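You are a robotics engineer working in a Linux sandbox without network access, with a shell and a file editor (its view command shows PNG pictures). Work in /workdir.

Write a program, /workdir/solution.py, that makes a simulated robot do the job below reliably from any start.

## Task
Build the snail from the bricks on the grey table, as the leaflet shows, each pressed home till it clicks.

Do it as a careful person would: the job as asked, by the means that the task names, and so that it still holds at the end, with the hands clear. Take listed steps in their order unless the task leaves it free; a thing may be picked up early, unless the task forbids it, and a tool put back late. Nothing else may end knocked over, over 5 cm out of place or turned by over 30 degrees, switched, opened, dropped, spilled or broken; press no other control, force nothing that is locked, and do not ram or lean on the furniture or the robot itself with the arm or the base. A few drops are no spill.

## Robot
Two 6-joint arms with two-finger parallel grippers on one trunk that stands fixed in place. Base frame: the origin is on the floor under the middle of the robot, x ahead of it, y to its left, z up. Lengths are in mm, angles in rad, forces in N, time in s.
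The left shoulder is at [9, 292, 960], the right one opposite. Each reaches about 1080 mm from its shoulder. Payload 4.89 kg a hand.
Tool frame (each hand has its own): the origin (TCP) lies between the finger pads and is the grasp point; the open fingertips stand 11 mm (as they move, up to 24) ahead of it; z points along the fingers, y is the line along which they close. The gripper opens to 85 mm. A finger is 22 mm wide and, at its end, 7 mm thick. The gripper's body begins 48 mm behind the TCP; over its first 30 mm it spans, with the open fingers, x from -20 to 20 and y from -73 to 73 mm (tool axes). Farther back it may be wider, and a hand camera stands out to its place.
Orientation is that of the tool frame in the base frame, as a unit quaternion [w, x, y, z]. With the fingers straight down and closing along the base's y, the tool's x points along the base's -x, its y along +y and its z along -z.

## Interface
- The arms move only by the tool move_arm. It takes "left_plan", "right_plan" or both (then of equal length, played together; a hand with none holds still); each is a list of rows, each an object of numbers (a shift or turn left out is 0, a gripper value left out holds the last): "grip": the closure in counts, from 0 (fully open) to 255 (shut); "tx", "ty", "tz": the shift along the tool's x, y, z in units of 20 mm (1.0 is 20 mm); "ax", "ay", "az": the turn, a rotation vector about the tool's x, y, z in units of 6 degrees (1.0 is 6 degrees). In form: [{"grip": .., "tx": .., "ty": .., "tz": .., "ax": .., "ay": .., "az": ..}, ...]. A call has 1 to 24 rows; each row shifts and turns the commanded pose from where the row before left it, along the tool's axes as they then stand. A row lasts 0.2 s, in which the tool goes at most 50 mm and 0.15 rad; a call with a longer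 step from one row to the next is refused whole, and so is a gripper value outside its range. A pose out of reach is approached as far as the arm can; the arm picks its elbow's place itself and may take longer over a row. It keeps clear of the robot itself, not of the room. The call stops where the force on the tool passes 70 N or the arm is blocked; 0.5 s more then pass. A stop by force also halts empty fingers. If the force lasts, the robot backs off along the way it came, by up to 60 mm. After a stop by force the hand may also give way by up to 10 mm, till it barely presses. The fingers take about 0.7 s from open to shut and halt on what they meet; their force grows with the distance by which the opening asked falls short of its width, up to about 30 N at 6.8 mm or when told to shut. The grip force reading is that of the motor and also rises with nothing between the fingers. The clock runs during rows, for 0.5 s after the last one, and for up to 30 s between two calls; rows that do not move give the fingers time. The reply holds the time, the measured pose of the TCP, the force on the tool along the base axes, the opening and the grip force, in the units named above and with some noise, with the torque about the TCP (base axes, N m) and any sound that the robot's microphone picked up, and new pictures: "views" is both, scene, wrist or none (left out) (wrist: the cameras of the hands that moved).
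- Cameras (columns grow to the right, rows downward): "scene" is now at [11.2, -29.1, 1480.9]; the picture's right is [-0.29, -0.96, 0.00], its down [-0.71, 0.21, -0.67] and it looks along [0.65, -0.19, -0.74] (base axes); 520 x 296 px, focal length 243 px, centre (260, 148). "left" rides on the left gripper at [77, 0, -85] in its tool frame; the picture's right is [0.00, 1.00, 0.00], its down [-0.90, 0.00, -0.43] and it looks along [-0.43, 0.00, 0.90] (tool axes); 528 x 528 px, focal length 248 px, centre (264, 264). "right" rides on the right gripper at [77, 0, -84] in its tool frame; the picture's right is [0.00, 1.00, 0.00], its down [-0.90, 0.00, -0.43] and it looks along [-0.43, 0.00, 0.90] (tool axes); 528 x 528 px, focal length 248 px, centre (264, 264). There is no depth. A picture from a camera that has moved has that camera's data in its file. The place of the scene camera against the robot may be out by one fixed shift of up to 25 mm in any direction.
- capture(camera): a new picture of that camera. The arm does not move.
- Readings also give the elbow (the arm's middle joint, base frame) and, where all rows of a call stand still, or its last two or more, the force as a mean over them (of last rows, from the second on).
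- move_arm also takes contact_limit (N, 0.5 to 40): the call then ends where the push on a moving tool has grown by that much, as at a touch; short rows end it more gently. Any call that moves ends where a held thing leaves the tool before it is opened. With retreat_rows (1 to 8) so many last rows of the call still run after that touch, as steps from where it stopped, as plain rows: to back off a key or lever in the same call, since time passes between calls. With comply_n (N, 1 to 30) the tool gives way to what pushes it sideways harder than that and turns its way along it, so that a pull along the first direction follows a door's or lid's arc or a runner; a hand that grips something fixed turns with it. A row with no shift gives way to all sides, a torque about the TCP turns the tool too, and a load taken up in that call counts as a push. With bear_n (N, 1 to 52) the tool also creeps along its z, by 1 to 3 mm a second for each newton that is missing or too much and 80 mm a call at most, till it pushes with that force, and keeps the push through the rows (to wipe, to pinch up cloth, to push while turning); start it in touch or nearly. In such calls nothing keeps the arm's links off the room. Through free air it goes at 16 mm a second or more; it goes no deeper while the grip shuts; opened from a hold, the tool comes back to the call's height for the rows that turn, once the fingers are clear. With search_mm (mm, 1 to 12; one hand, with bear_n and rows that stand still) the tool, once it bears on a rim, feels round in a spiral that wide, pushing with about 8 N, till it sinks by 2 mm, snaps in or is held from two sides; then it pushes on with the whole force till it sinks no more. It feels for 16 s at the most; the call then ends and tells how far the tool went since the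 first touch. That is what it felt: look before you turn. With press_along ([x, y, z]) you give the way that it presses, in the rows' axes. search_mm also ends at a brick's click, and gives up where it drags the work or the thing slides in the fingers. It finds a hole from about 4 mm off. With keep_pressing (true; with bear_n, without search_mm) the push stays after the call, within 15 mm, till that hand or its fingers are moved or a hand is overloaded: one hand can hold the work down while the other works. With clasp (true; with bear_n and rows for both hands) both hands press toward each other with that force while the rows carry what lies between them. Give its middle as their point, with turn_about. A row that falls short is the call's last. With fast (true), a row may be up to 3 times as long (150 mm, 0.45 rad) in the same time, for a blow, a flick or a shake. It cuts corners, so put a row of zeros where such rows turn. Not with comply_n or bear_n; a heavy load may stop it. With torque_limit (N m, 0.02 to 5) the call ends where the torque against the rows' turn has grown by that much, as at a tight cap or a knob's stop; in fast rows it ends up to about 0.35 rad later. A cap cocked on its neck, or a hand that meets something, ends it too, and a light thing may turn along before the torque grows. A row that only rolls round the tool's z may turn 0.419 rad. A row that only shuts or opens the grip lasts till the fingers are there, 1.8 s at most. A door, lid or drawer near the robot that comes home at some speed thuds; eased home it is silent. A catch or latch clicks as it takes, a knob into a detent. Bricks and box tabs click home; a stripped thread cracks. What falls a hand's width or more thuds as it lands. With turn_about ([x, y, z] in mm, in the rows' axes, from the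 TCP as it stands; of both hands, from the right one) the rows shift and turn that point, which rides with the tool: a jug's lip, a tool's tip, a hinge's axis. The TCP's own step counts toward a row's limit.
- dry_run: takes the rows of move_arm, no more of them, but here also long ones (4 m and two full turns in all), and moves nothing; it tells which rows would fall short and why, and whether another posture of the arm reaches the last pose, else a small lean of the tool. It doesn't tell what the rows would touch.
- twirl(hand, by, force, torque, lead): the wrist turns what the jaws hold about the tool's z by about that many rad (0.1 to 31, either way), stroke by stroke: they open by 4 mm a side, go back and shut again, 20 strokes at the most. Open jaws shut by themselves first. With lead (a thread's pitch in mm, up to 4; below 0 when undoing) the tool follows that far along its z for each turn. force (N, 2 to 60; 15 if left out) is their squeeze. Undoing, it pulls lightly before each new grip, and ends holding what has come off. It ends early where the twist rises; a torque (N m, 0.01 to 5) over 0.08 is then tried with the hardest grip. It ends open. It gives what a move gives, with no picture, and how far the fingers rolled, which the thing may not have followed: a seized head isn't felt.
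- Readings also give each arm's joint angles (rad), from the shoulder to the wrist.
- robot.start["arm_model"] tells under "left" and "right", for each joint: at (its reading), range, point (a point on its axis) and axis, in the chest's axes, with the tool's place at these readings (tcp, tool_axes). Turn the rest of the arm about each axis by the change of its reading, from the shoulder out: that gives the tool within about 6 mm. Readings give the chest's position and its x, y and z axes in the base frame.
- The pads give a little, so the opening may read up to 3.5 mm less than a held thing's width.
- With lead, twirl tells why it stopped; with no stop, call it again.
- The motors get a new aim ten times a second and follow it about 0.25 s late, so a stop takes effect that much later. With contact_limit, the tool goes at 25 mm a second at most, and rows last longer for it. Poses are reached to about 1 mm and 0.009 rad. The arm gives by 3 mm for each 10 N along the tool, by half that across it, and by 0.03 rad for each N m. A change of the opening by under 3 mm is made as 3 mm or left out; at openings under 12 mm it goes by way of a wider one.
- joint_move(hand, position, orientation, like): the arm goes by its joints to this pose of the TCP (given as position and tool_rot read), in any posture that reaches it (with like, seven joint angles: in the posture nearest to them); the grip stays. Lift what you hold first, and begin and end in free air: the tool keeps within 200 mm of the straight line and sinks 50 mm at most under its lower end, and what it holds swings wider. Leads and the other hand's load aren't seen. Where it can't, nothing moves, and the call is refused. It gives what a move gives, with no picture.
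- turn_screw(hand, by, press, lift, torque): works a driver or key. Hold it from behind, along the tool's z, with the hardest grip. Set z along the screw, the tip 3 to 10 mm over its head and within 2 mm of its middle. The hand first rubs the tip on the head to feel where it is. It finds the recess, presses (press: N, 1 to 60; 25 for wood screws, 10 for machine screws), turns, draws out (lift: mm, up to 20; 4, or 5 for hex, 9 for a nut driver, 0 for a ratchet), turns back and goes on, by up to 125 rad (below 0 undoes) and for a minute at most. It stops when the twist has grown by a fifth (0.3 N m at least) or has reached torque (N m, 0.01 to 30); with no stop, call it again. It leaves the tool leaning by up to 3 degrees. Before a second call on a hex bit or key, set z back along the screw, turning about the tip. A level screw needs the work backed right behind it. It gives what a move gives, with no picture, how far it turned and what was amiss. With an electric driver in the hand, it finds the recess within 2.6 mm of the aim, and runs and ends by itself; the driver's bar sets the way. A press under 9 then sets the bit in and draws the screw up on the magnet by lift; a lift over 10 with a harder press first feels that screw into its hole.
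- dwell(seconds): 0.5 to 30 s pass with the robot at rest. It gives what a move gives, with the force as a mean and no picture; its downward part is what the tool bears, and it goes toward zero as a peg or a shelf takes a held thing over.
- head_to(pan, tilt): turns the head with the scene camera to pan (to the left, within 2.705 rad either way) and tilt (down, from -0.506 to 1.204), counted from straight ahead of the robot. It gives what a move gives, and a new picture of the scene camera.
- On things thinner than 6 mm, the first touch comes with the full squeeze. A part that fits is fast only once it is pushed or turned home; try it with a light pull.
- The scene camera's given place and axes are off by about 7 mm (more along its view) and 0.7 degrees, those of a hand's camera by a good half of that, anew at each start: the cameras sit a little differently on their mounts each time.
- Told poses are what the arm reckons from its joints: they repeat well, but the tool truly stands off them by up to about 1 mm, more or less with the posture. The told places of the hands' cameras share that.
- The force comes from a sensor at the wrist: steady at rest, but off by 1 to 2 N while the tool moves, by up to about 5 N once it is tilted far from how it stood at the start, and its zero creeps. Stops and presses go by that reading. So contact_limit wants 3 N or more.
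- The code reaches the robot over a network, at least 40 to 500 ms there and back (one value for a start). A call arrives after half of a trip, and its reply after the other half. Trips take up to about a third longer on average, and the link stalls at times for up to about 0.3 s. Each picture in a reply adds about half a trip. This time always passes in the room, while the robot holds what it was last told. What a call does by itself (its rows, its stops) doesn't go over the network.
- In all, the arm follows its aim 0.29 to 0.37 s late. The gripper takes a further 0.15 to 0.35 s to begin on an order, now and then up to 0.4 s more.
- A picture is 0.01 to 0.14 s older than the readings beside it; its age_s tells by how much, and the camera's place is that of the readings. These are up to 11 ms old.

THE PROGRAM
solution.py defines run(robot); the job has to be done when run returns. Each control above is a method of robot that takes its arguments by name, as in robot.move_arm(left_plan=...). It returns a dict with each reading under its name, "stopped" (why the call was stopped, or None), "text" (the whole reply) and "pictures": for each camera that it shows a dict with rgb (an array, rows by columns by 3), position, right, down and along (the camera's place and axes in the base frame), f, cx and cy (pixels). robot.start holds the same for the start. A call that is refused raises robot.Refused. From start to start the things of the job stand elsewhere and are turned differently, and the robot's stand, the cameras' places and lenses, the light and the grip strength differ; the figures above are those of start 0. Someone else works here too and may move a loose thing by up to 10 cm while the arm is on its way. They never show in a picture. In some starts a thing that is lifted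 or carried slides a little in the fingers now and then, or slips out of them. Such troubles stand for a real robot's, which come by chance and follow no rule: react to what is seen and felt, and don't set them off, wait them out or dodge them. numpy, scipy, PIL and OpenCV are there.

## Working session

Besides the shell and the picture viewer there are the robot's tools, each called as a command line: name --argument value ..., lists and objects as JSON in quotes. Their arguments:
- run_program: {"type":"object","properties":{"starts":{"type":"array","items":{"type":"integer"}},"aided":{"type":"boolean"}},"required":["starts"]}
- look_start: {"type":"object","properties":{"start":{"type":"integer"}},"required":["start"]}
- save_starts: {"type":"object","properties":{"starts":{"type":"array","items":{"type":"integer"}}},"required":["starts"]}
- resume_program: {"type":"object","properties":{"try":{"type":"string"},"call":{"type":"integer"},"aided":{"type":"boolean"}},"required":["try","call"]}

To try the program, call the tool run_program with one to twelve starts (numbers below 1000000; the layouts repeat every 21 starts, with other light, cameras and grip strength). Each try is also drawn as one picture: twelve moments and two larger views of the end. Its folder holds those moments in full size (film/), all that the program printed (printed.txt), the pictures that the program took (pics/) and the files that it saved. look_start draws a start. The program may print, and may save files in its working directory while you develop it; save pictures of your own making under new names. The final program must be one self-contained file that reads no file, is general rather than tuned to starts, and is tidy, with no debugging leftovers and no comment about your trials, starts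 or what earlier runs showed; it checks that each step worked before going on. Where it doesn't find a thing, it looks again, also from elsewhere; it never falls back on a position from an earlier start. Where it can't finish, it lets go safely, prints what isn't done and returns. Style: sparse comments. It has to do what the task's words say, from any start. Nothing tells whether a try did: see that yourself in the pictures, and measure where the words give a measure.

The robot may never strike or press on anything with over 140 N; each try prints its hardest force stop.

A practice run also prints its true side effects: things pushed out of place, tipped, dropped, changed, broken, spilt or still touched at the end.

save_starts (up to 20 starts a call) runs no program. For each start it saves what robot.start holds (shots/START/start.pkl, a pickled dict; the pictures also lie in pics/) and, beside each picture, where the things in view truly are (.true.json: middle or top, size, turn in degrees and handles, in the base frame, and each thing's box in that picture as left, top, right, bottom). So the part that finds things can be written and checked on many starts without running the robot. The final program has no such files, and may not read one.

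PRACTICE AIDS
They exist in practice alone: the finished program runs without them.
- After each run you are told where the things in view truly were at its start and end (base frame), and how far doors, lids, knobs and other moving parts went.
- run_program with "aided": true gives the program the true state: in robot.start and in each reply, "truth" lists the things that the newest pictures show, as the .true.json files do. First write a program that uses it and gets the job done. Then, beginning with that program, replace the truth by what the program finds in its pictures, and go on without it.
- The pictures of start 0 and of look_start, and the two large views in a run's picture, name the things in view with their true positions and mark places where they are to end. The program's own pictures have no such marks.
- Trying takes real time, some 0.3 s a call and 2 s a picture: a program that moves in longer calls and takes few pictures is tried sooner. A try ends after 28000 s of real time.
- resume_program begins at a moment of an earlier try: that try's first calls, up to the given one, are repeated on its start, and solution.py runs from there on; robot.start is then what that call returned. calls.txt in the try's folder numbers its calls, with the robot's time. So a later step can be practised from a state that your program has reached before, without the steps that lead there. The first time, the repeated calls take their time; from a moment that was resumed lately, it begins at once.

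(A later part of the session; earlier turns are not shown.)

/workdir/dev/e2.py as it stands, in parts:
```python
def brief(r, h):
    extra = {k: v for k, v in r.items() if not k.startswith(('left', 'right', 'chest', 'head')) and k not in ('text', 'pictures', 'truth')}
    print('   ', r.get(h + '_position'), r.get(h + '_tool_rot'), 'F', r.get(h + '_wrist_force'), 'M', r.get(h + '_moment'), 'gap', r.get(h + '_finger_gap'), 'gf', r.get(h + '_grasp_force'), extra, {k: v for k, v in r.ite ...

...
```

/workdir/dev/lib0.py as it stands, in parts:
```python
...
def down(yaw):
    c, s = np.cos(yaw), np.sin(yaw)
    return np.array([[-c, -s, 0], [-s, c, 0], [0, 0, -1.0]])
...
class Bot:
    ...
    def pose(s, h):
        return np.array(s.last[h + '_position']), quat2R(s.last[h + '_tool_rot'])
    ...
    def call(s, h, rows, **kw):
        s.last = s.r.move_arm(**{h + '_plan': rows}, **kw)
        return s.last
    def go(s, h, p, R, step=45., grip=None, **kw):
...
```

```bash
cd /workdir; cut -c1-330 runs/004_start0/printed.txt
```

```text
go left [ 330  130 1250] err [-0.4 -0.3 -0.9] [-0.002 -0.004 -0.   ] stop None t 2.1 q [0.478, -0.243, 0.0, 1.506, 1.269, 1.574, 0.478]
go right [ 784. -331.  950.] err [-0.1 -0.9 -0.3] [-0.001  -0.0017  0.0018] stop None t 5.3 q [-0.063, 0.607, 0.0, 1.269, 1.878, 1.573, 0.948]
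    [783.9, -331.9, 949.7] [0.001, 0.484, 0.875, 0.0] F [-0.1, 0.0, 0.3] M [0.0, -0.03, 0.0] gap 85.2 gf 0.0 {'stopped': None, 'time_s': 7.1} {'right_mean force': [-0.19, 0.01, 0.36], "right joints allow a turn about the tool's z of": [2.094, -4.014]}
go right [ 799.9 -356.4  850. ] err [0.1 0.1 0.4] [-0.001  -0.0017  0.0018] stop None t 8.4 q [-0.094, 0.731, 0.0, 1.328, 2.061, 1.571, 0.916]
    [800.2, -356.1, 850.0] [0.001, 0.484, 0.875, 0.0] F [-0.1, 0.0, 0.4] M [0.0, -0.02, 0.02] gap 85.2 gf 0.1 {'stopped': None, 'time_s': 9.3} {'right_mean force': [0.13, -0.11, 0.58], "right joints allow a turn about the tool's z of": [2.094, -3.84]}
go right [ 799.9 -356.4  800. ] err [0.2 0.6 0.7] [-0.0017  0.001  -0.0072] stop None t 10.5 q [-0.094, 0.794, 0.0, 1.356, 2.15, 1.573, 0.925]
    [800.0, -355.9, 800.5] [0.0, 0.488, 0.873, -0.001] F [0.1, 0.3, 0.8] M [-0.05, 0.01, 0.01] gap 85.2 gf 0.0 {'stopped': None, 'time_s': 11.4} {'right_mean force': [0.25, 0.15, 0.73], "right joints allow a turn about the tool's z of": [2.094, -3.84]}
go right [ 799.9 -356.4  800. ] err [-0.1 -0.3 -0.4] [-0.0017  0.001   0.0018] stop None t 12.3 q [-0.096, 0.796, 0.0, 1.36, 2.152, 1.573, 0.915]
go right [ 799.9 -356.4  800. ] err [ 0.   0.4 -0.4] [ 0.008  -0.0021  0.0018] stop None t 13.2 q [-0.098, 0.794, 0.0, 1.361, 2.155, 1.564, 0.913]
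go right [ 799.9 -356.4  800. ] err [-0.2 -0.6  0.7] [-0.0017  0.001   0.0018] stop None t 14.1 q [-0.096, 0.794, 0.0, 1.358, 2.15, 1.573, 0.915]
go right [ 813.5 -325.4  830. ] err [-0.3  0.4 -0.2] [-0.0022  0.0018 -0.0015] stop None t 16.6 q [-0.051, 0.792, 0.0, 1.274, 2.066, 1.573, -0.237]
    [813.1, -325.0, 829.8] [-0.001, -0.092, 0.996, -0.001] F [-0.1, 0.2, 0.4] M [-0.02, -0.02, 0.0] gap 85.2 gf 0.0 {'stopped': None, 'time_s': 17.5} {'right_mean force': [-0.1, -0.15, 0.34], "right joints allow a turn about the tool's z of": [3.142, -2.793]}
go right [ 800.5 -306.   830. ] err [0.5 0.2 0.4] [-0.0035 -0.0019  0.0049] stop None t 19.4 q [-0.026, 0.77, 0.0, 1.314, 2.087, 1.574, -1.018]
    [801.0, -305.9, 830.2] [0.0, -0.475, 0.88, -0.001] F [0.3, -0.4, 0.3] M [0.06, 0.03, 0.01] gap 85.2 gf 0.2 {'stopped': None, 'time_s': 20.3} {'right_mean force': [0.34, -0.11, 0.41], "right joints allow a turn about the tool's z of": [4.014, -1.92]}
go right [ 776.8 -360.1  830. ] err [-0.1  0.1 -0.1] [ 0.0016  0.0012 -0.0023] stop None t 25.3 q [-0.105, 0.707, 0.0, 1.431, 2.138, 1.569, 1.71]
    [776.8, -359.9, 829.9] [-0.001, 0.787, 0.617, 0.0] F [-0.1, 0.2, 0.1] M [-0.02, 0.0, 0.0] gap 85.2 gf 0.0 {'stopped': None, 'time_s': 26.2} {'right_mean force': [0.01, 0.66, 0.22], "right joints allow a turn about the tool's z of": [1.222, -4.712]}
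go right [ 784. -331.  860.] err [ 0.1 -0.2  0.3] [-0.001  -0.0017  0.0018] stop None t 28.1 q [-0.063, 0.693, 0.0, 1.37, 2.063, 1.573, 0.949]
go right [ 632. -322.  830.] err [0.1 0.2 0.5] [ 0.0024 -0.0051 -0.0061] stop None t 29.6 q [-0.065, 0.442, 0.0, 1.897, 2.342, 1.567, 0.641]
    [632.4, -321.7, 830.7] [0.0, 0.345, 0.938, 0.002] F [0.6, -0.4, 0.4] M [0.07, 0.09, 0.01] gap 85.2 gf 0.1 {'stopped': None, 'time_s': 30.5} {'right_mean force': [0.4, 0.07, 0.38], "right joints allow a turn about the tool's z of": [2.269, -3.665]}
go right [ 608. -239.  830.] err [-0.7  0.2 -0.6] [-0.0062  0.0036  0.0036] stop None t 33.6 q [0.087, 0.438, 0.0, 1.902, 2.337, 1.578, -0.824]
    [607.2, -238.7, 829.5] [-0.003, -0.439, 0.898, -0.002] F [0.2, -0.4, 0.2] M [0.06, 0.01, 0.01] gap 85.2 gf 0.0 {'stopped': None, 'time_s': 34.5} {'right_mean force': [0.07, -0.28, 0.15], "right joints allow a turn about the tool's z of": [3.84, -2.094]}
go right [708. -25. 830.] err [ 0.   0.9 -0.1] [0.     0.     0.0004] stop None t 36.5 q [0.37, 0.792, 0.0, 1.274, 2.066, 1.569, -1.025]
    [708.0, -24.8, 830.4] [0.001, -0.642, 0.767, 0.001] F [0.2, -0.3, 0.0] M [0.04, 0.01, 0.01] gap 85.2 gf 0.2 {'stopped': None, 'time_s': 37.4} {'right_mean force': [-0.03, -0.18, -0.09], "right joints allow a turn about the tool's z of": [4.014, -1.92]}
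go right [ 940. -527.  830.] err [ 0.7  1.  -1.2] [ 0.0052  0.0021 -0.0009] stop None t 41.3 q [-0.272, 1.162, 0.0, 0.557, 1.716, 1.567, 0.531]
    [940.6, -526.2, 828.8] [-0.001, 0.39, 0.921, 0.002] F [-0.1, 0.5, 0.1] M [-0.06, -0.03, 0.01] gap 85.2 gf 0.0 {'stopped': None, 'time_s': 42.2} {'right_mean force': [-0.41, 0.25, 0.11], "right joints allow a turn about the tool's z of": [2.443, -3.491]}
    [940.6, -526.2, 828.8] [-0.001, 0.39, 0.921, 0.002] F [-0.4, 0.4, 0.0] M [-0.04, -0.06, 0.01] gap 65.1 gf 0.0 {'stopped': None, 'time_s': 43.5} {'right_mean force': [-0.42, 0.24, 0.07], "right joints allow a turn about the tool's z of": [2.443, -3.491]}
    [940.6, -526.2, 828.8] [-0.001, 0.39, 0.921, 0.002] F [-0.4, 0.2, 0.1] M [-0.02, -0.06, 0.0] gap 52.4 gf 0.0 {'stopped': None, 'time_s': 44.6} {'right_mean force': [-0.41, 0.21, 0.12], "right joints allow a turn about the tool's z of": [2.443, -3.491]}
    [940.6, -526.2, 828.8] [-0.001, 0.39, 0.921, 0.002] F [-0.4, -0.1, -0.2] M [0.03, -0.07, 0.01] gap 45.3 gf 0.1 {'stopped': None, 'time_s': 46.0} {'right_mean force': [-0.43, 0.29, 0.13], "right joints allow a turn about the tool's z of": [2.443, -3.491]}
    [940.6, -526.2, 828.8] [-0.001, 0.39, 0.921, 0.002] F [-0.4, 0.7, 0.2] M [-0.09, -0.07, 0.01] gap 38.4 gf 0.1 {'stopped': None, 'time_s': 47.1} {'right_mean force': [-0.4, 0.25, 0.14], "right joints allow a turn about the tool's z of": [2.443, -3.491]}
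    [940.6, -526.2, 828.8] [-0.001, 0.39, 0.921, 0.002] F [-0.5, 0.4, 0.3] M [-0.05, -0.08, 0.01] gap 32.5 gf 0.0 {'stopped': None, 'time_s': 48.4} {'right_mean force': [-0.42, 0.27, 0.13], "right joints allow a turn about the tool's z of": [2.443, -3.491]}
    [940.6, -526.2, 828.8] [-0.001, 0.39, 0.921, 0.002] F [-0.8, 0.5, 0.1] M [-0.05, -0.12, 0.01] gap 18.3 gf 0.1 {'stopped': None, 'time_s': 49.8} {'right_mean force': [-0.45, 0.25, 0.14], "right joints allow a turn about the tool's z of": [2.443, -3.491]}
    [940.6, -526.2, 828.8] [-0.001, 0.39, 0.921, 0.002] F [-0.5, 0.2, 0.0] M [-0.02, -0.08, 0.01] gap 0.0 gf 22.3 {'stopped': None, 'time_s': 51.1} {'right_mean force': [-0.43, 0.23, 0.1], "right joints allow a turn about the tool's z of": [2.443, -3.491]}
    [940.6, -526.2, 828.8] [-0.001, 0.39, 0.921, 0.002] F [-0.3, 0.1, 0.1] M [-0.01, -0.05, 0.0] gap 48.0 gf 0.2 {'stopped': None, 'time_s': 52.8} {'right_mean force': [-0.45, 0.22, 0.14], "right joints allow a turn about the tool's z of": [2.443, -3.491]}
go right [ 940.  -527.   768.5] err [ 0.3 -0.2  0.7] [-0.0045 -0.0003  0.0017] stop None t 54.0 q [-0.272, 1.208, 0.0, 0.62, 1.829, 1.576, 0.529]
    [940.6, -527.2, 769.1] [0.002, 0.39, 0.921, -0.003] F [0.1, -0.1, 0.5] M [0.02, 0.02, 0.0] gap 48.0 gf 0.1 {'stopped': None, 'time_s': 54.8} {'right_mean force': [0.07, -0.29, 0.38], "right joints allow a turn about the tool's z of": [2.443, -3.491]}
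    [940.6, -527.2, 769.2] [0.002, 0.39, 0.921, -0.003] F [0.0, -0.2, 0.4] M [0.05, -0.01, 0.0] gap 31.6 gf 29.9 {'stopped': None, 'time_s': 56.8} {'right_mean force': [0.08, -0.23, 0.49], "right joints allow a turn about the tool's z of": [2.443, -3.491]}
    [940.6, -527.2, 769.2] [0.002, 0.39, 0.921, -0.003] F [0.3, -0.5, 0.2] M [0.08, 0.04, 0.0] gap 31.6 gf 30.3 {'stopped': None, 'time_s': 57.7} {'right_mean force': [0.04, -0.2, 0.57], "right joints allow a turn about the tool's z of": [2.443, -3.491]}
go right [ 940. -527.  830.] err [-0.3 -0.8 -0.1] [ 0.0029 -0.0034  0.0017] stop None t 58.9 q [-0.274, 1.152, 0.0, 0.574, 1.728, 1.567, 0.527]
    [939.8, -527.5, 829.7] [0.001, 0.39, 0.921, 0.002] F [0.0, -0.4, 0.0] M [0.06, 0.0, 0.0] gap 31.6 gf 29.9 {'stopped': None, 'time_s': 59.8} {'right_mean force': [-0.05, -0.21, -0.19], "right joints allow a turn about the tool's z of": [2.443, -3.491]}
go right [ 775.5 -317.4  830. ] err [0.4 0.7 0.8] [ 0.0021  0.008  -0.0072] stop None t 61.7 q [-0.044, 0.719, 0.0, 1.407, 2.117, 1.567, 0.976]
    [776.0, -316.9, 830.9] [-0.005, 0.488, 0.873, 0.0] F [0.3, -0.2, 0.5] M [0.04, 0.03, 0.0] gap 31.6 gf 29.6 {'stopped': None, 'time_s': 62.6} {'right_mean force': [0.24, -0.26, 0.62], "right joints allow a turn about the tool's z of": [2.094, -4.014]}
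go right [ 775.5 -317.4  785. ] err [ 0.6 -0.3  0.3] [ 0.0008 -0.0027  0.0045] stop None t 63.7 q [-0.045, 0.775, 0.0, 1.443, 2.222, 1.569, 0.965]
    [776.0, -317.7, 785.3] [0.001, 0.484, 0.875, 0.001] F [0.6, -0.3, 0.3] M [0.05, 0.07, 0.02] gap 31.6 gf 29.6 {'stopped': None, 'time_s': 64.6} {'right_mean force': [0.37, -0.14, 0.34], "right joints allow a turn about the tool's z of": [2.094, -4.014]}
go right [ 775.5 -317.4  785. ] err [ 0.5 -0.2  0.2] [-0.0072 -0.0006  0.0018] stop None t 65.5 q [-0.042, 0.777, 0.0, 1.44, 2.217, 1.578, 0.969]
    [775.9, -317.6, 779.6] [0.001, 0.484, 0.875, -0.003] F [0.0, -0.2, 0.7] M [0.03, -0.02, 0.02] gap 31.6 gf 29.6 {'stopped': "stopped in row 6 (right hand): the force on the tool changed by as much as was asked; the commanded pose now lies on the row's line, as far along as the tool got", 'time_s': 67.2, 'stopped in row 6 (rig
    [775.9, -317.6, 779.6] [0.001, 0.484, 0.875, -0.003] F [0.0, -0.3, 0.7] M [0.06, 0.02, 0.03] gap 31.6 gf 30.1 {'stopped': None, 'time_s': 68.1} {'right_mean force': [0.01, -0.12, 0.89], "right joints allow a turn about the tool's z of": [2.094, -4.014]}
    [776.4, -317.4, 779.5] [0.004, 0.484, 0.875, -0.002] F [-2.4, -1.0, 11.2] M [0.28, 0.1, 0.07] gap 31.6 gf 29.6 {'stopped': None, 'time_s': 69.8} {'right_mean force': [-1.36, -0.59, 8.81], "right joints allow a turn about the tool's z of": [2.094, -4.014]}
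    [776.7, -317.6, 779.3] [0.006, 0.483, 0.875, 0.0] F [-6.3, -1.7, 24.2] M [0.11, -0.09, -0.01] gap 31.6 gf 29.9 {'stopped': None, 'time_s': 71.5} {'right_mean force': [-5.57, -1.61, 22.06], "right joints allow a turn about the tool's z of": [2.094, -4.014]}
    [778.0, -317.2, 771.4] [0.008, 0.483, 0.875, 0.002] F [-4.2, -0.8, 28.2] M [0.19, -0.13, 0.04] gap 31.6 gf 29.4 {'stopped': None, 'time_s': 73.2} {'right_mean force': [-6.86, -1.5, 30.15], "right joints allow a turn about the tool's z of": [2.094, -4.014]}
time_s: 73.2
left_position: [329.1, 129.9, 1249.6]
left_tool_rot: [0.002, 0.001, 1.0, 0.0]
left_wrist_force: [-0.1, -0.4, 0.7]
left_mean force: [0.08, -0.23, 0.79]
left_moment: [0.08, 0.0, 0.01]
left_finger_gap: 85.2
left_grasp_force: 0.1
left_joint angles: [0.478, -0.239, 0.0, 1.504, 1.267, 1.573, 0.476]
left_elbow: [-32.9, 460.1, 1372.8]
right_position: [778.0, -317.2, 771.4]
right_tool_rot: [0.008, 0.483, 0.875, 0.002]
right_wrist_force: [-4.2, -0.8, 28.2]
right_mean force: [-6.86, -1.5, 30.15]
right_moment: [0.19, -0.13, 0.04]
right_finger_gap: 31.6
right_grasp_force: 29.4
right_joint angles: [-0.044, 0.798, 0.0, 1.45, 2.262, 1.574, 0.965]
right_elbow: [364.2, -426.2, 1257.1]
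right joints allow a turn about the tool's z of: [2.094, -4.014]
chest position: [-0.8, 0.3, 960.2]
chest axes: [[1.0, 0.0, 0.0008], [0.0, 1.0, -0.0003], [-0.0008, 0.0003, 1.0]]
head pan, tilt: [-0.291, 0.831]
    [778.1, -317.2, 771.3] [0.008, 0.483, 0.875, 0.002] F [-3.4, -0.7, 27.4] M [0.19, -0.11, -0.04] gap 31.6 gf 30.0 {'stopped': None, 'time_s': 74.1} {'right_mean force': [-3.74, -0.55, 27.6], "right joints allow a turn about the tool's z of": [2.094, -4.014]}
    [779.0, -317.3, 771.7] [0.008, 0.483, 0.875, 0.002] F [-0.2, 0.0, 0.7] M [0.0, -0.03, 0.02] gap 48.7 gf 0.1 {'stopped': None, 'time_s': 76.4} {'right_mean force': [-0.06, -0.02, 0.64], "right joints allow a turn about the tool's z of": [2.094, -4.014]}
go right [ 779.  -317.3  821.7] err [ -2.6   0.  -14.7] [-0.0012  0.0144 -0.    ] stop None t 77.5 q [-0.042, 0.747, 0.0, 1.429, 2.176, 1.576, 0.967]
    [776.6, -317.1, 807.4] [0.002, 0.483, 0.875, -0.002] F [0.1, 0.1, -0.2] M [0.0, 0.02, 0.01] gap 48.7 gf 0.1 {'stopped': None, 'time_s': 78.4} {'right_mean force': [0.09, 0.07, -0.1], "right joints allow a turn about the tool's z of": [2.094, -4.014]}
```

```bash
cd /workdir; cat > dev/mont.py <<'EOF'
import sys, pickle, cv2, numpy as np
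def load(f):
    if f.endswith('.pkl'):
        r=pickle.load(open(f,'rb')); p=r['pictures']; return p['right' if 'right' in p else 'left']['rgb'][:,:,::-1].copy()
    return cv2.imread(f)
def mont(ims,out,cols=3,scale=1,names=None):
    ims=[cv2.resize(i,None,fx=scale,fy=scale,interpolation=cv2.INTER_CUBIC) if scale!=1 else i.copy() for i in ims]
    H=max(i.shape[0] for i in ims);W=max(i.shape[1] for i in ims)
    M=np.zeros((H*((len(ims)+cols-1)//cols),W*cols,3),np.uint8)
    for k,i in enumerate(ims):
        if names: cv2.putText(i,names[k],(3,14),0,0.45,(0,255,255),1)
        M[k//cols*H:k//cols*H+i.shape[0],k%cols*W:k%cols*W+i.shape[1]]=i
    cv2.imwrite(out,M)
if __name__=='__main__':
    out=sys.argv[1];cols=int(sys.argv[2]);sc=float(sys.argv[3]);fs=sys.argv[4:]
    mont([load(f) for f in fs],out,cols,sc,[f.split('/')[-1][:30] for f in fs])
EOF
R=runs/004_start0; python3 dev/mont.py pics/m1.png 3 1 $R/pl[0-5].pkl $R/b_*.pkl $R/pre.pkl $R/held0.pkl; python3 dev/mont.py pics/m2.png 3 1 $R/held1.pkl $R/hover0.pkl $R/hover1.pkl $R/touch.pkl $R/pressed.pkl $R/after.pkl
```

```text
(no output)
```

View /workdir/pics/m1.png

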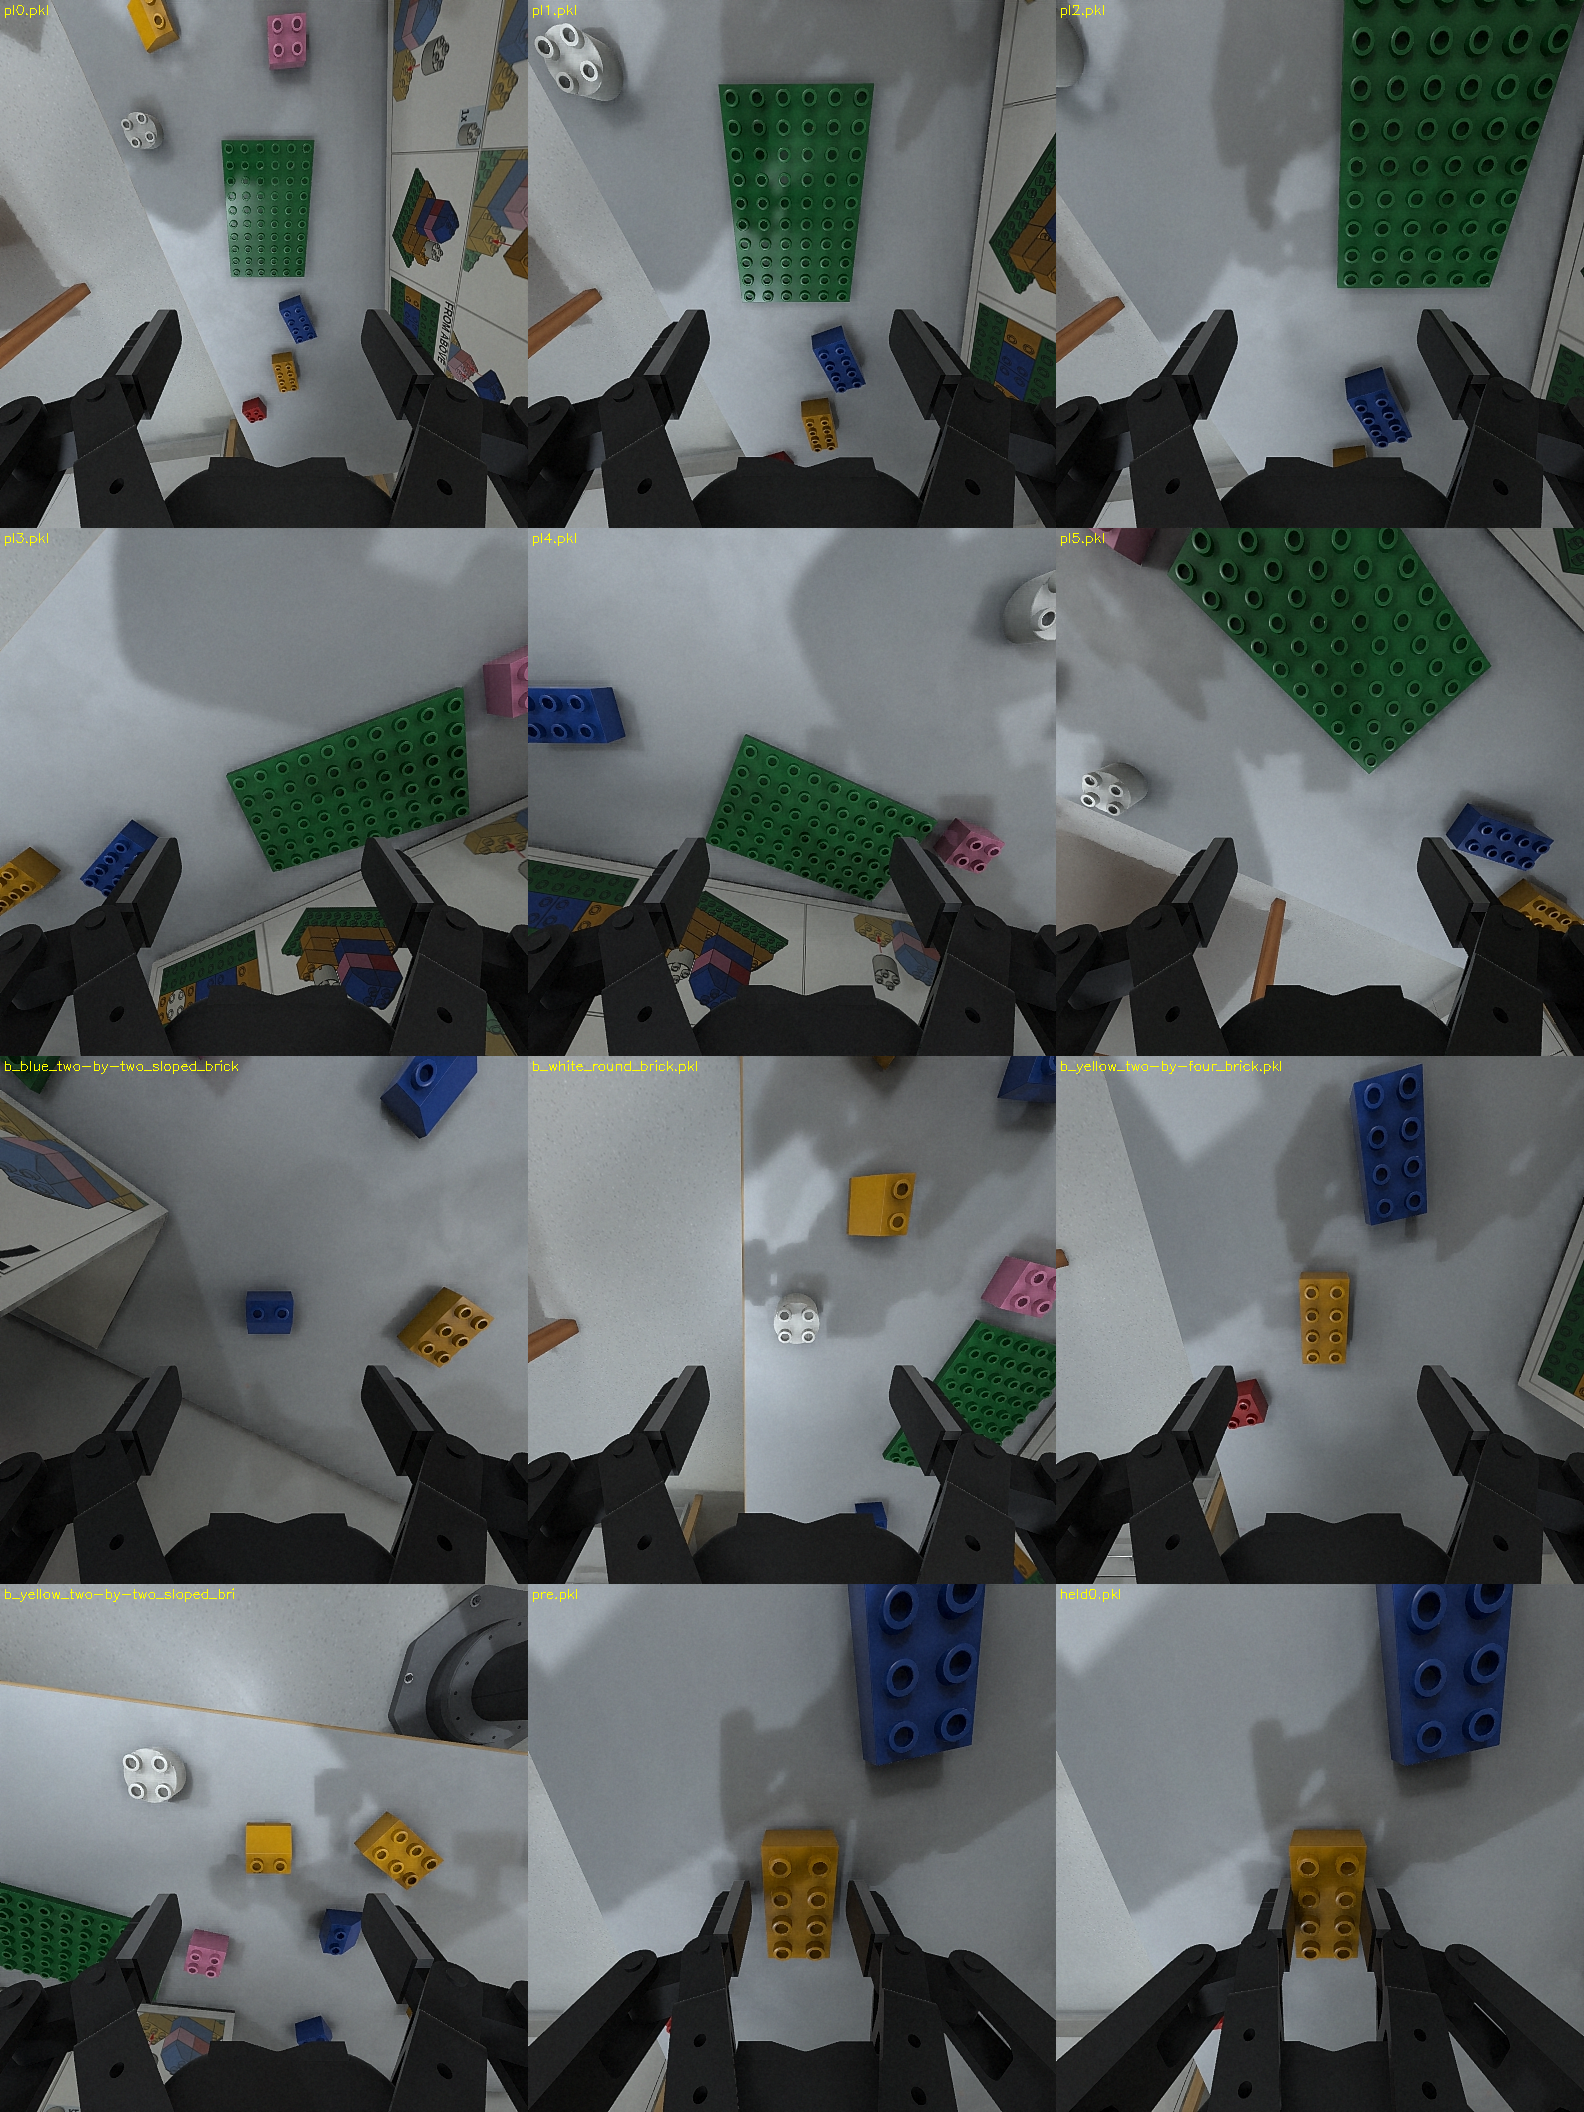

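View /workdir/pics/m2.png

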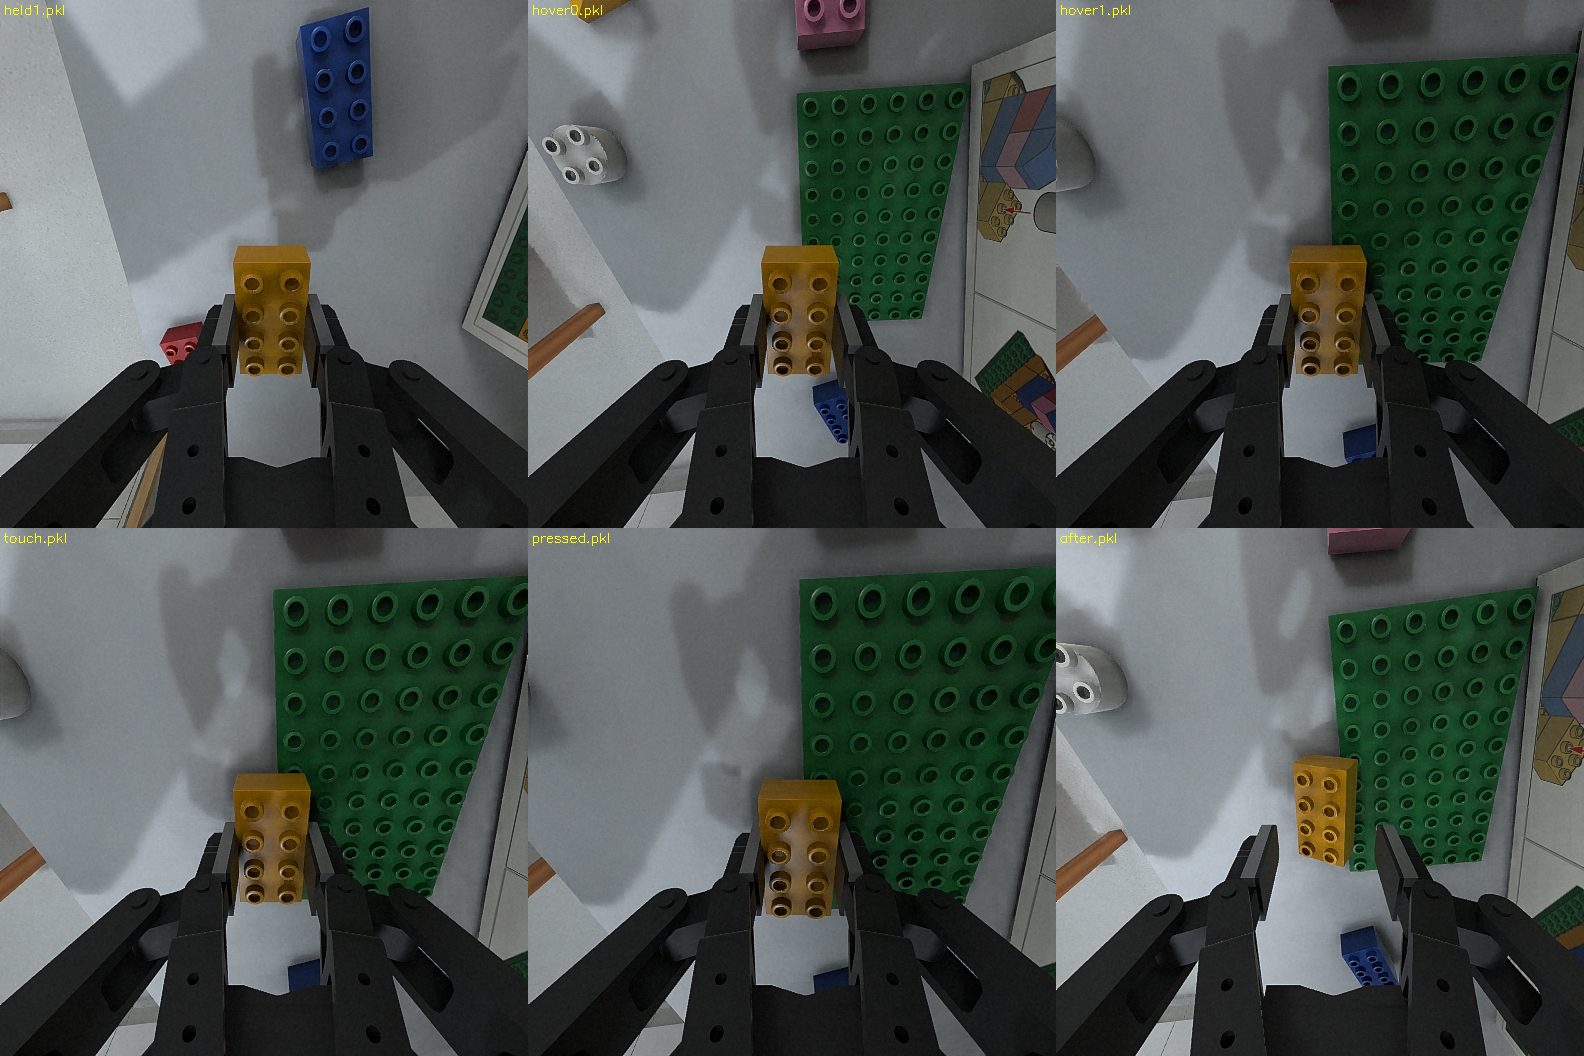

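```bash
cd /workdir; python3 - <<'EOF'
import sys; sys.path.insert(0,'dev')
from mont import *
R='runs/004_start0/'
a=load(R+'hover1.pkl')[220:380,210:370]
b=load(R+'b_white_round_brick.pkl')[110:310,220:420][:160,20:180]
c=load(R+'b_white_round_brick.pkl')[190:350,190:350]
d=load(R+'b_blue_two-by-two_sloped_brick.pkl')[180:340,190:350]
e=load(R+'pl1.pkl')[160:320,190:350]
f=load(R+'pl4.pkl')[200:360,170:330]
mont([a,b,c,d,e,f],'pics/m1.png',3,3.5)
EOF
```

```text
(no output)
```

View /workdir/pics/m1.png

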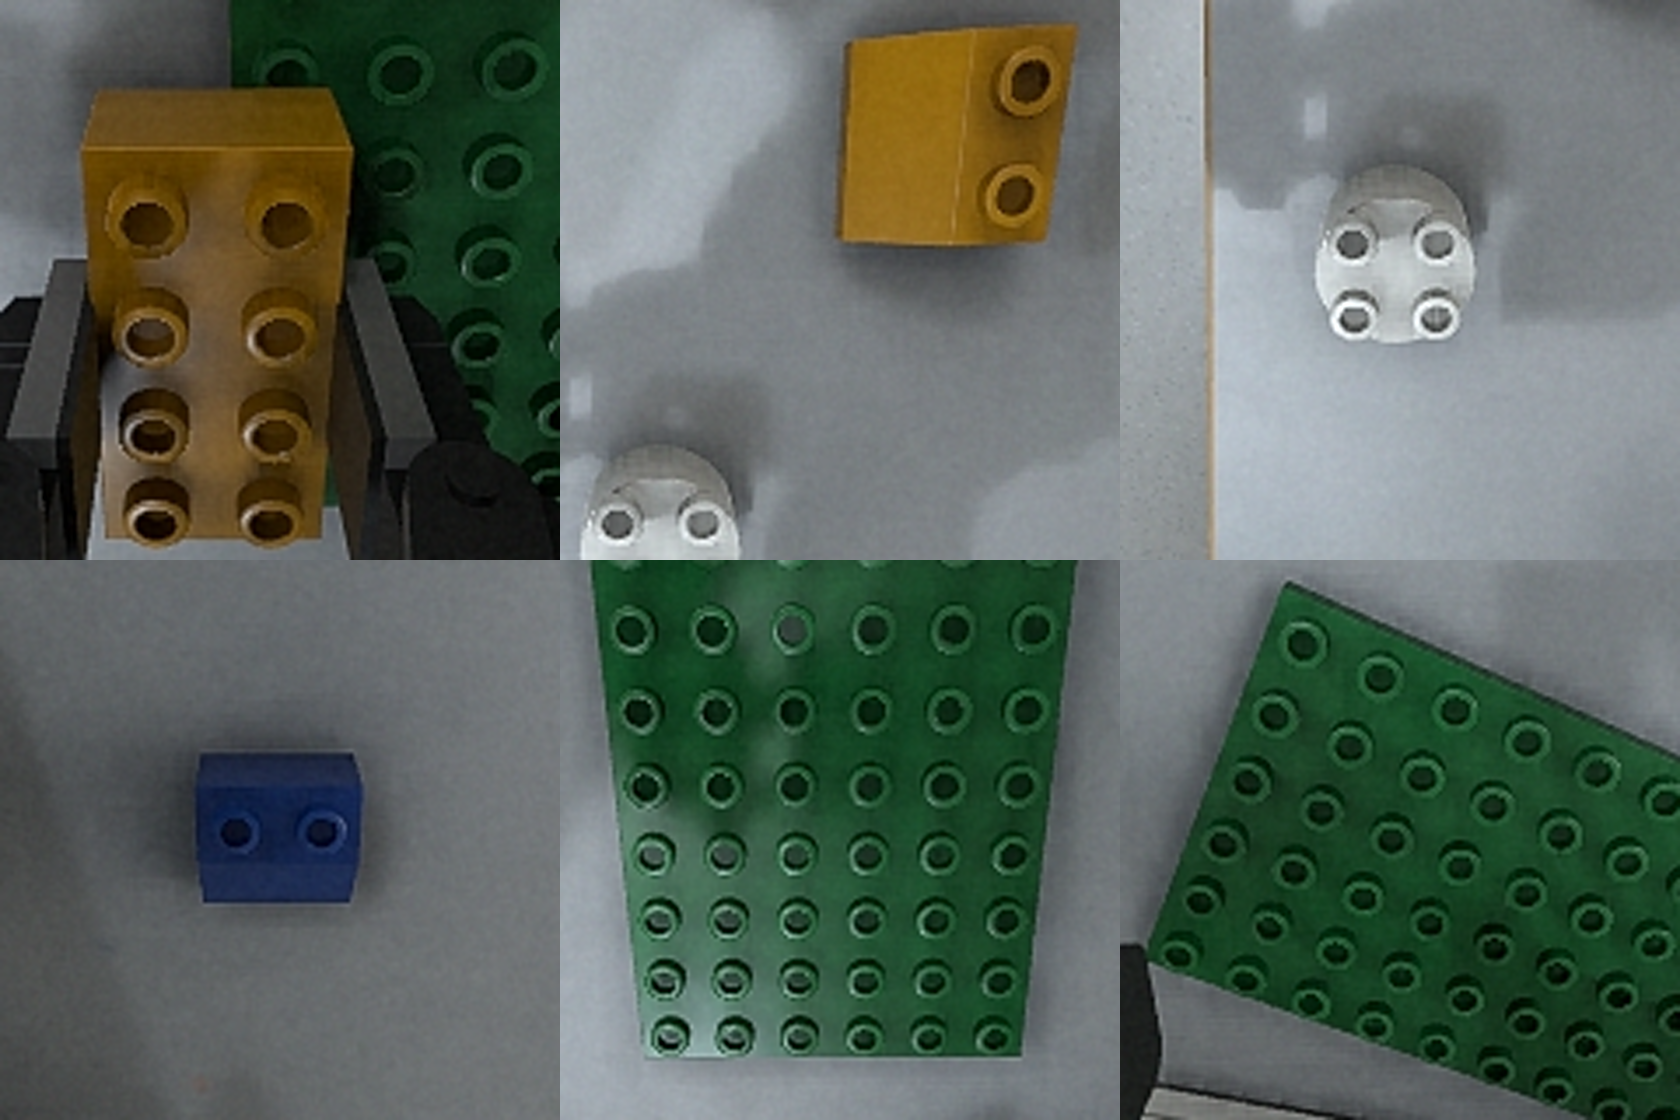

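```bash
cd /workdir; cat > dev/cal0.py <<'EOF'
import pickle, numpy as np, cv2, sys
from scipy.spatial.transform import Rotation as Rot
from scipy.optimize import least_squares
from scipy.ndimage import map_coordinates
R='runs/004_start0/'
def cam(n):
    r=pickle.load(open(R+n+'.pkl','rb')); p=r['pictures']['right']
    C=np.array([p['right'],p['down'],p['along']]).T
    U,_,V=np.linalg.svd(C); C=U@V
    t=[t for t in r['truth'] if 'plate' in t['name']][0]
    return dict(im=p['rgb'].astype(np.float32),C=C,o=np.array(p['position']),f=p['f'],t=t,r=r)
studs=np.array([[(i-4.5)*16,(j-2.5)*16,0] for i in range(10) for j in range(6)])
def proj(P,C,o,f,k1=0):
    q=(P-o)@C; x=q[...,:2]/q[...,2:]; r2=(x**2).sum(-1,keepdims=True)
    return 263.5+f*x*(1+k1*r2)
out={}
for n in ['pl0','pl1','pl2','pl3','pl4','pl5','hover0','hover1']:
    c=cam(n); a=np.radians(c['t']['yaw']); Rz=Rot.from_rotvec([0,0,a]).as_matrix()
    S=studs@Rz.T+[c['t']['centre'][0],c['t']['centre'][1],750.8]
    g=cv2.GaussianBlur(c['im'][...,1],(0,0),0.6)
    th=np.linspace(0,2*np.pi,24,endpoint=False); circ=np.stack([np.cos(th),np.sin(th),0*th],1)
    def score(S):
        def m(r):
            uv=proj(S[...,None,:]+circ*r,c['C'],c['o'],c['f'])
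            return map_coordinates(g,[uv[...,1],uv[...,0]],order=1,cval=0).mean(-1)
        return m(3.9)-0.5*m(2.4)-0.5*m(5.6)
    d=np.arange(-7,7.1,0.5); D=np.stack(np.meshgrid(d,d,[0],indexing='ij'),-1).reshape(-1,3)
    sc=score(S[None]+D[:,None]); b=D[np.clip(sc,0,15).sum(1).argmax()]
    d=np.arange(-2.5,2.51,0.1); D=np.stack(np.meshgrid(d,d,[0],indexing='ij'),-1).reshape(-1,3)
    sc=score(S[None]+b+D[:,None]); S2=S+b+D[sc.argmax(0)]; q=sc.max(0)
    uv=proj(S2,c['C'],c['o'],c['f'])
    ok=(q>9)&(uv>12).all(1)&(uv[:,0]<515)&(uv[:,1]<305)
    if 'hover' in n: ok&=(uv[:,1]<240)|(uv[:,0]>325)
    out[n]=(c,uv,ok)
    def res(x,k1=0,f=c['f']):
        C=c['C']@Rot.from_rotvec(x[:3]).as_matrix()
        return (proj(S[ok],C,c['o']+x[3:6],f,k1)-uv[ok]).ravel()
    s=least_squares(res,np.zeros(6),loss='soft_l1',f_scale=0.3)
    s2=least_squares(lambda x:res(x,x[6],c['f']+x[7]),np.zeros(8),loss='soft_l1',f_scale=0.3)
    print(n,b,ok.sum(),'rms',np.median(abs(s.fun)).round(3),s.x.round(3),'| k1,df',s2.x[6:].round(4),np.median(abs(s2.fun)).round(3))
    if n in('pl2','hover1'):
        rs=np.arange(0,7,0.25)
        prof=[np.median([map_coordinates(c['im'][...,1],proj(s_+circ*r,c['C'],c['o'],c['f'])[:,::-1].T,order=1).mean() for s_ in S2[ok]]) for r in rs]
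        print(dict(zip(rs.tolist(),np.round(prof).tolist())))
names=['pl2','pl3','pl4','pl5','hover0','hover1']
def res(x,names=names,free=False):
    o=[]
    for n in names:
        c,uv,ok=out[n]
        C=c['C']@Rot.from_rotvec(x[:3]).as_matrix(); p=c['o']+c['C']@x[3:6]
        S=studs@Rot.from_rotvec([x[10],x[11],x[9]]).as_matrix().T+x[6:9]
        o.append((proj(S[ok],C,p,c['f']+(x[12] if free else 0),x[13] if free else 0)-uv[ok]).ravel())
    return o
c=out['pl2'][0]
x0=np.array([0,0,0,0,0,0,*c['t']['centre'][:2],750.8,np.radians(c['t']['yaw']),0,0,0,0])
for free in (False,True):
    s=least_squares(lambda x:np.concatenate(res(x,free=free)+[x[10:12]*1e4,[(x[8]-750.8)*0.05],x[12:]*1e-3]),x0,loss='soft_l1',f_scale=0.3)
    print(s.x.round(4),np.degrees(s.x[9]),c['t'],[ (np.median(abs(r)).round(2), r.reshape(-1,2).mean(0).round(2)) for r in res(s.x,free=free)])
for n in names[:3]:
    c=out[n][0]; r=c['r']; q=r['right_tool_rot']; Rt=Rot.from_quat([*q[1:],q[0]]).as_matrix()
    print((Rt.T@(c['o']-r['right_position'])).round(2),(Rt.T@c['C']).round(4).tolist())
EOF
python3 dev/cal0.py
```

```text
pl0 [3.5 2.5 0. ] 53 rms 0.075 [-5.000e-03  2.000e-03  7.000e-03 -3.974e+00 -2.747e+00 -4.761e+00] | k1,df [-0.0136 -4.8048] 0.068
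pl1 [3.  2.5 0. ] 60 rms 0.075 [ 1.000e-03 -6.000e-03  3.000e-03 -1.099e+00 -2.987e+00 -3.573e+00] | k1,df [ 0.0015 -0.2051] 0.072
pl2 [3.  4.5 0. ] 48 rms 0.12 [ 4.000e-03 -3.000e-03 -1.000e-03 -7.160e-01 -3.628e+00 -3.572e+00] | k1,df [-0.0052 -2.5355] 0.109
{0.0: 29.0, 0.25: 30.0, 0.5: 30.0, 0.75: 30.0, 1.0: 30.0, 1.25: 29.0, 1.5: 29.0, 1.75: 29.0, 2.0: 28.0, 2.25: 27.0, 2.5: 27.0, 2.75: 33.0, 3.0: 49.0, 3.25: 66.0, 3.5: 72.0, 3.75: 75.0, 4.0: 76.0, 4.25: 77.0, 4.5: 71.0, 4.75: 60.0, 5.0: 54.0, 5.25: 51.0, 5.5: 51.0, 5.75: 52.0, 6.0: 53.0, 6.25: 54.0, 6.5: 55.0, 6.75: 56.0}
pl3 [-1.   5.5  0. ] 49 rms 0.055 [ 5.000e-03 -2.000e-03 -1.000e-03  3.568e+00 -2.891e+00 -3.474e+00] | k1,df [-0.005  -1.4324] 0.047
pl4 [-3.5  3.5  0. ] 30 rms 0.048 [ 1.000e-03 -3.000e-03 -0.000e+00  4.222e+00 -3.610e-01 -3.656e+00] | k1,df [-0.0032 -2.9765] 0.053
pl5 [4. 1. 0.] 46 rms 0.101 [ 6.000e-03 -5.000e-03 -2.000e-03 -2.754e+00 -1.968e+00 -3.449e+00] | k1,df [-0.0027 -1.1595] 0.092
hover0 [2.5 4.  0. ] 46 rms 0.067 [ 2.000e-03 -5.000e-03  8.000e-03 -8.830e-01 -3.353e+00 -3.825e+00] | k1,df [-0.0038 -3.3671] 0.069
hover1 [2.5 4.  0. ] 36 rms 0.126 [ 0.005 -0.004  0.007 -0.693 -3.453 -3.769] | k1,df [-0.0084 -3.6854] 0.123
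{0.0: 26.0, 0.25: 26.0, 0.5: 26.0, 0.75: 25.0, 1.0: 24.0, 1.25: 24.0, 1.5: 24.0, 1.75: 24.0, 2.0: 24.0, 2.25: 23.0, 2.5: 24.0, 2.75: 29.0, 3.0: 42.0, 3.25: 57.0, 3.5: 63.0, 3.75: 64.0, 4.0: 65.0, 4.25: 65.0, 4.5: 62.0, 4.75: 54.0, 5.0: 47.0, 5.25: 43.0, 5.5: 44.0, 5.75: 45.0, 6.0: 46.0, 6.25: 46.0, 6.5: 47.0, 6.75: 47.0}
[-1.200000e-03  4.180000e-02 -1.031000e-01 -7.186200e+00 -1.149491e+02
  2.461725e+02  8.002636e+02 -2.617522e+02  4.825464e+02 -8.973000e-01
 -0.000000e+00 -0.000000e+00  0.000000e+00  0.000000e+00] -51.412267506682404 {'name': 'green base plate', 'centre': [808.0, -264.0, 745.0], 'size': [160.0, 96.0, 11.0], 'yaw': -58.0, 'tilt': 0, 'foot_top_z': [740.0, 751.0]} [(np.float64(0.22), array([0.1 , 0.38])), (np.float64(0.15), array([-0.19,  0.11])), (np.float64(0.11), array([ 0.08, -0.06])), (np.float64(0.18), array([-0.03,  0.3 ])), (np.float64(1.69), array([ 0.55, -0.88])), (np.float64(4.41), array([-0.21, -7.44]))]
[-5.600000e-03  4.530000e-02 -1.011000e-01 -7.915400e+00 -1.205913e+02
  2.534516e+02  8.003652e+02 -2.617142e+02  4.711611e+02 -8.988000e-01
  0.000000e+00 -0.000000e+00  5.193600e+00  2.200000e-03] -51.49617510126468 {'name': 'green base plate', 'centre': [808.0, -264.0, 745.0], 'size': [160.0, 96.0, 11.0], 'yaw': -58.0, 'tilt': 0, 'foot_top_z': [740.0, 751.0]} [(np.float64(0.36), array([0.  , 0.95])), (np.float64(0.15), array([-0.01,  0.05])), (np.float64(0.11), array([ 0.01, -0.03])), (np.float64(0.19), array([-0.07,  0.06])), (np.float64(1.64), array([ 0.84, -0.88])), (np.float64(3.95), array([-0.53, -6.43]))]
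[ 77.41  -0.16 -84.68] [[-0.0012, -0.9029, -0.4298], [1.0, -0.0018, 0.0009], [-0.0016, -0.4298, 0.9029]]
[ 77.08   0.44 -84.33] [[0.0003, -0.9019, -0.4319], [1.0, 0.0003, -0.0001], [0.0002, -0.4319, 0.9019]]
[ 76.71   0.87 -84.53] [[-0.0003, -0.9023, -0.4311], [1.0, 0.0004, -0.0015], [0.0015, -0.4311, 0.9023]]
```

```bash
cd /workdir; cat > dev/e3.py <<'EOF'
def brief(r, h):
    extra = {k: v for k, v in r.items() if not k.startswith(('left', 'right', 'chest', 'head')) and k not in ('text', 'pictures', 'truth')}
    print('   ', r.get(h + '_position'), r.get(h + '_tool_rot'), 'F', r.get(h + '_wrist_force'), 'gap', r.get(h + '_finger_gap'), r[h + '_joint angles'], r['time_s'], str(r['stopped'])[:30])

def run(robot):
    b = Bot(robot); h = 'right'
    p, R = b.pose('left')
    b.go('left', [330, 130, 1250], R)
    b.go(h, [700, -330, 850], down(-0.8))
    for i in range(3): brief(b.call(h, [dict(tx=0)]), h)
    for key, v in (('tx', 0.01), ('ty', 0.01), ('az', 0.02), ('tz', 0.01)):
        print(key)
        for i in range(7): brief(b.call(h, [{key: v}, dict(tx=0)]), h)
    print('down')
    for i in range(8): brief(b.call(h, [dict(tz=0.1), dict(tx=0)]), h)
    for g in (0, 110, 155, 255):
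        b.go(h, [690, -370, 780], down(-0.8), grip=g)
        brief(b.call(h, [dict(tz=0.05)] * 24, contact_limit=4), h)
        brief(b.call(h, [dict(tz=0)] * 2), h)
        brief(b.call(h, [dict(tz=0.025), dict(tz=0), dict(tz=0)]), h)
        brief(b.call(h, [dict(tz=0.025), dict(tz=0), dict(tz=0)]), h)
        brief(b.call(h, [dict(tz=-0.5)]), h)
    b.go(h, [600, -300, 1000], down(-0.8))
    for k, (yaw, g) in enumerate([(0, 0), (0, 110), (np.pi / 2, 110), (np.pi / 2, 0)]):
        b.go(h, [520, -130, 1150], down(yaw), grip=g)
        r = robot.head_to(pan=-0.2, tilt=0.4); b.last = r
        pickle.dump(r, open(f'head{k}.pkl', 'wb'))
EOF
cat dev/lib0.py dev/e3.py > solution.py
```

```text
(no output)
```

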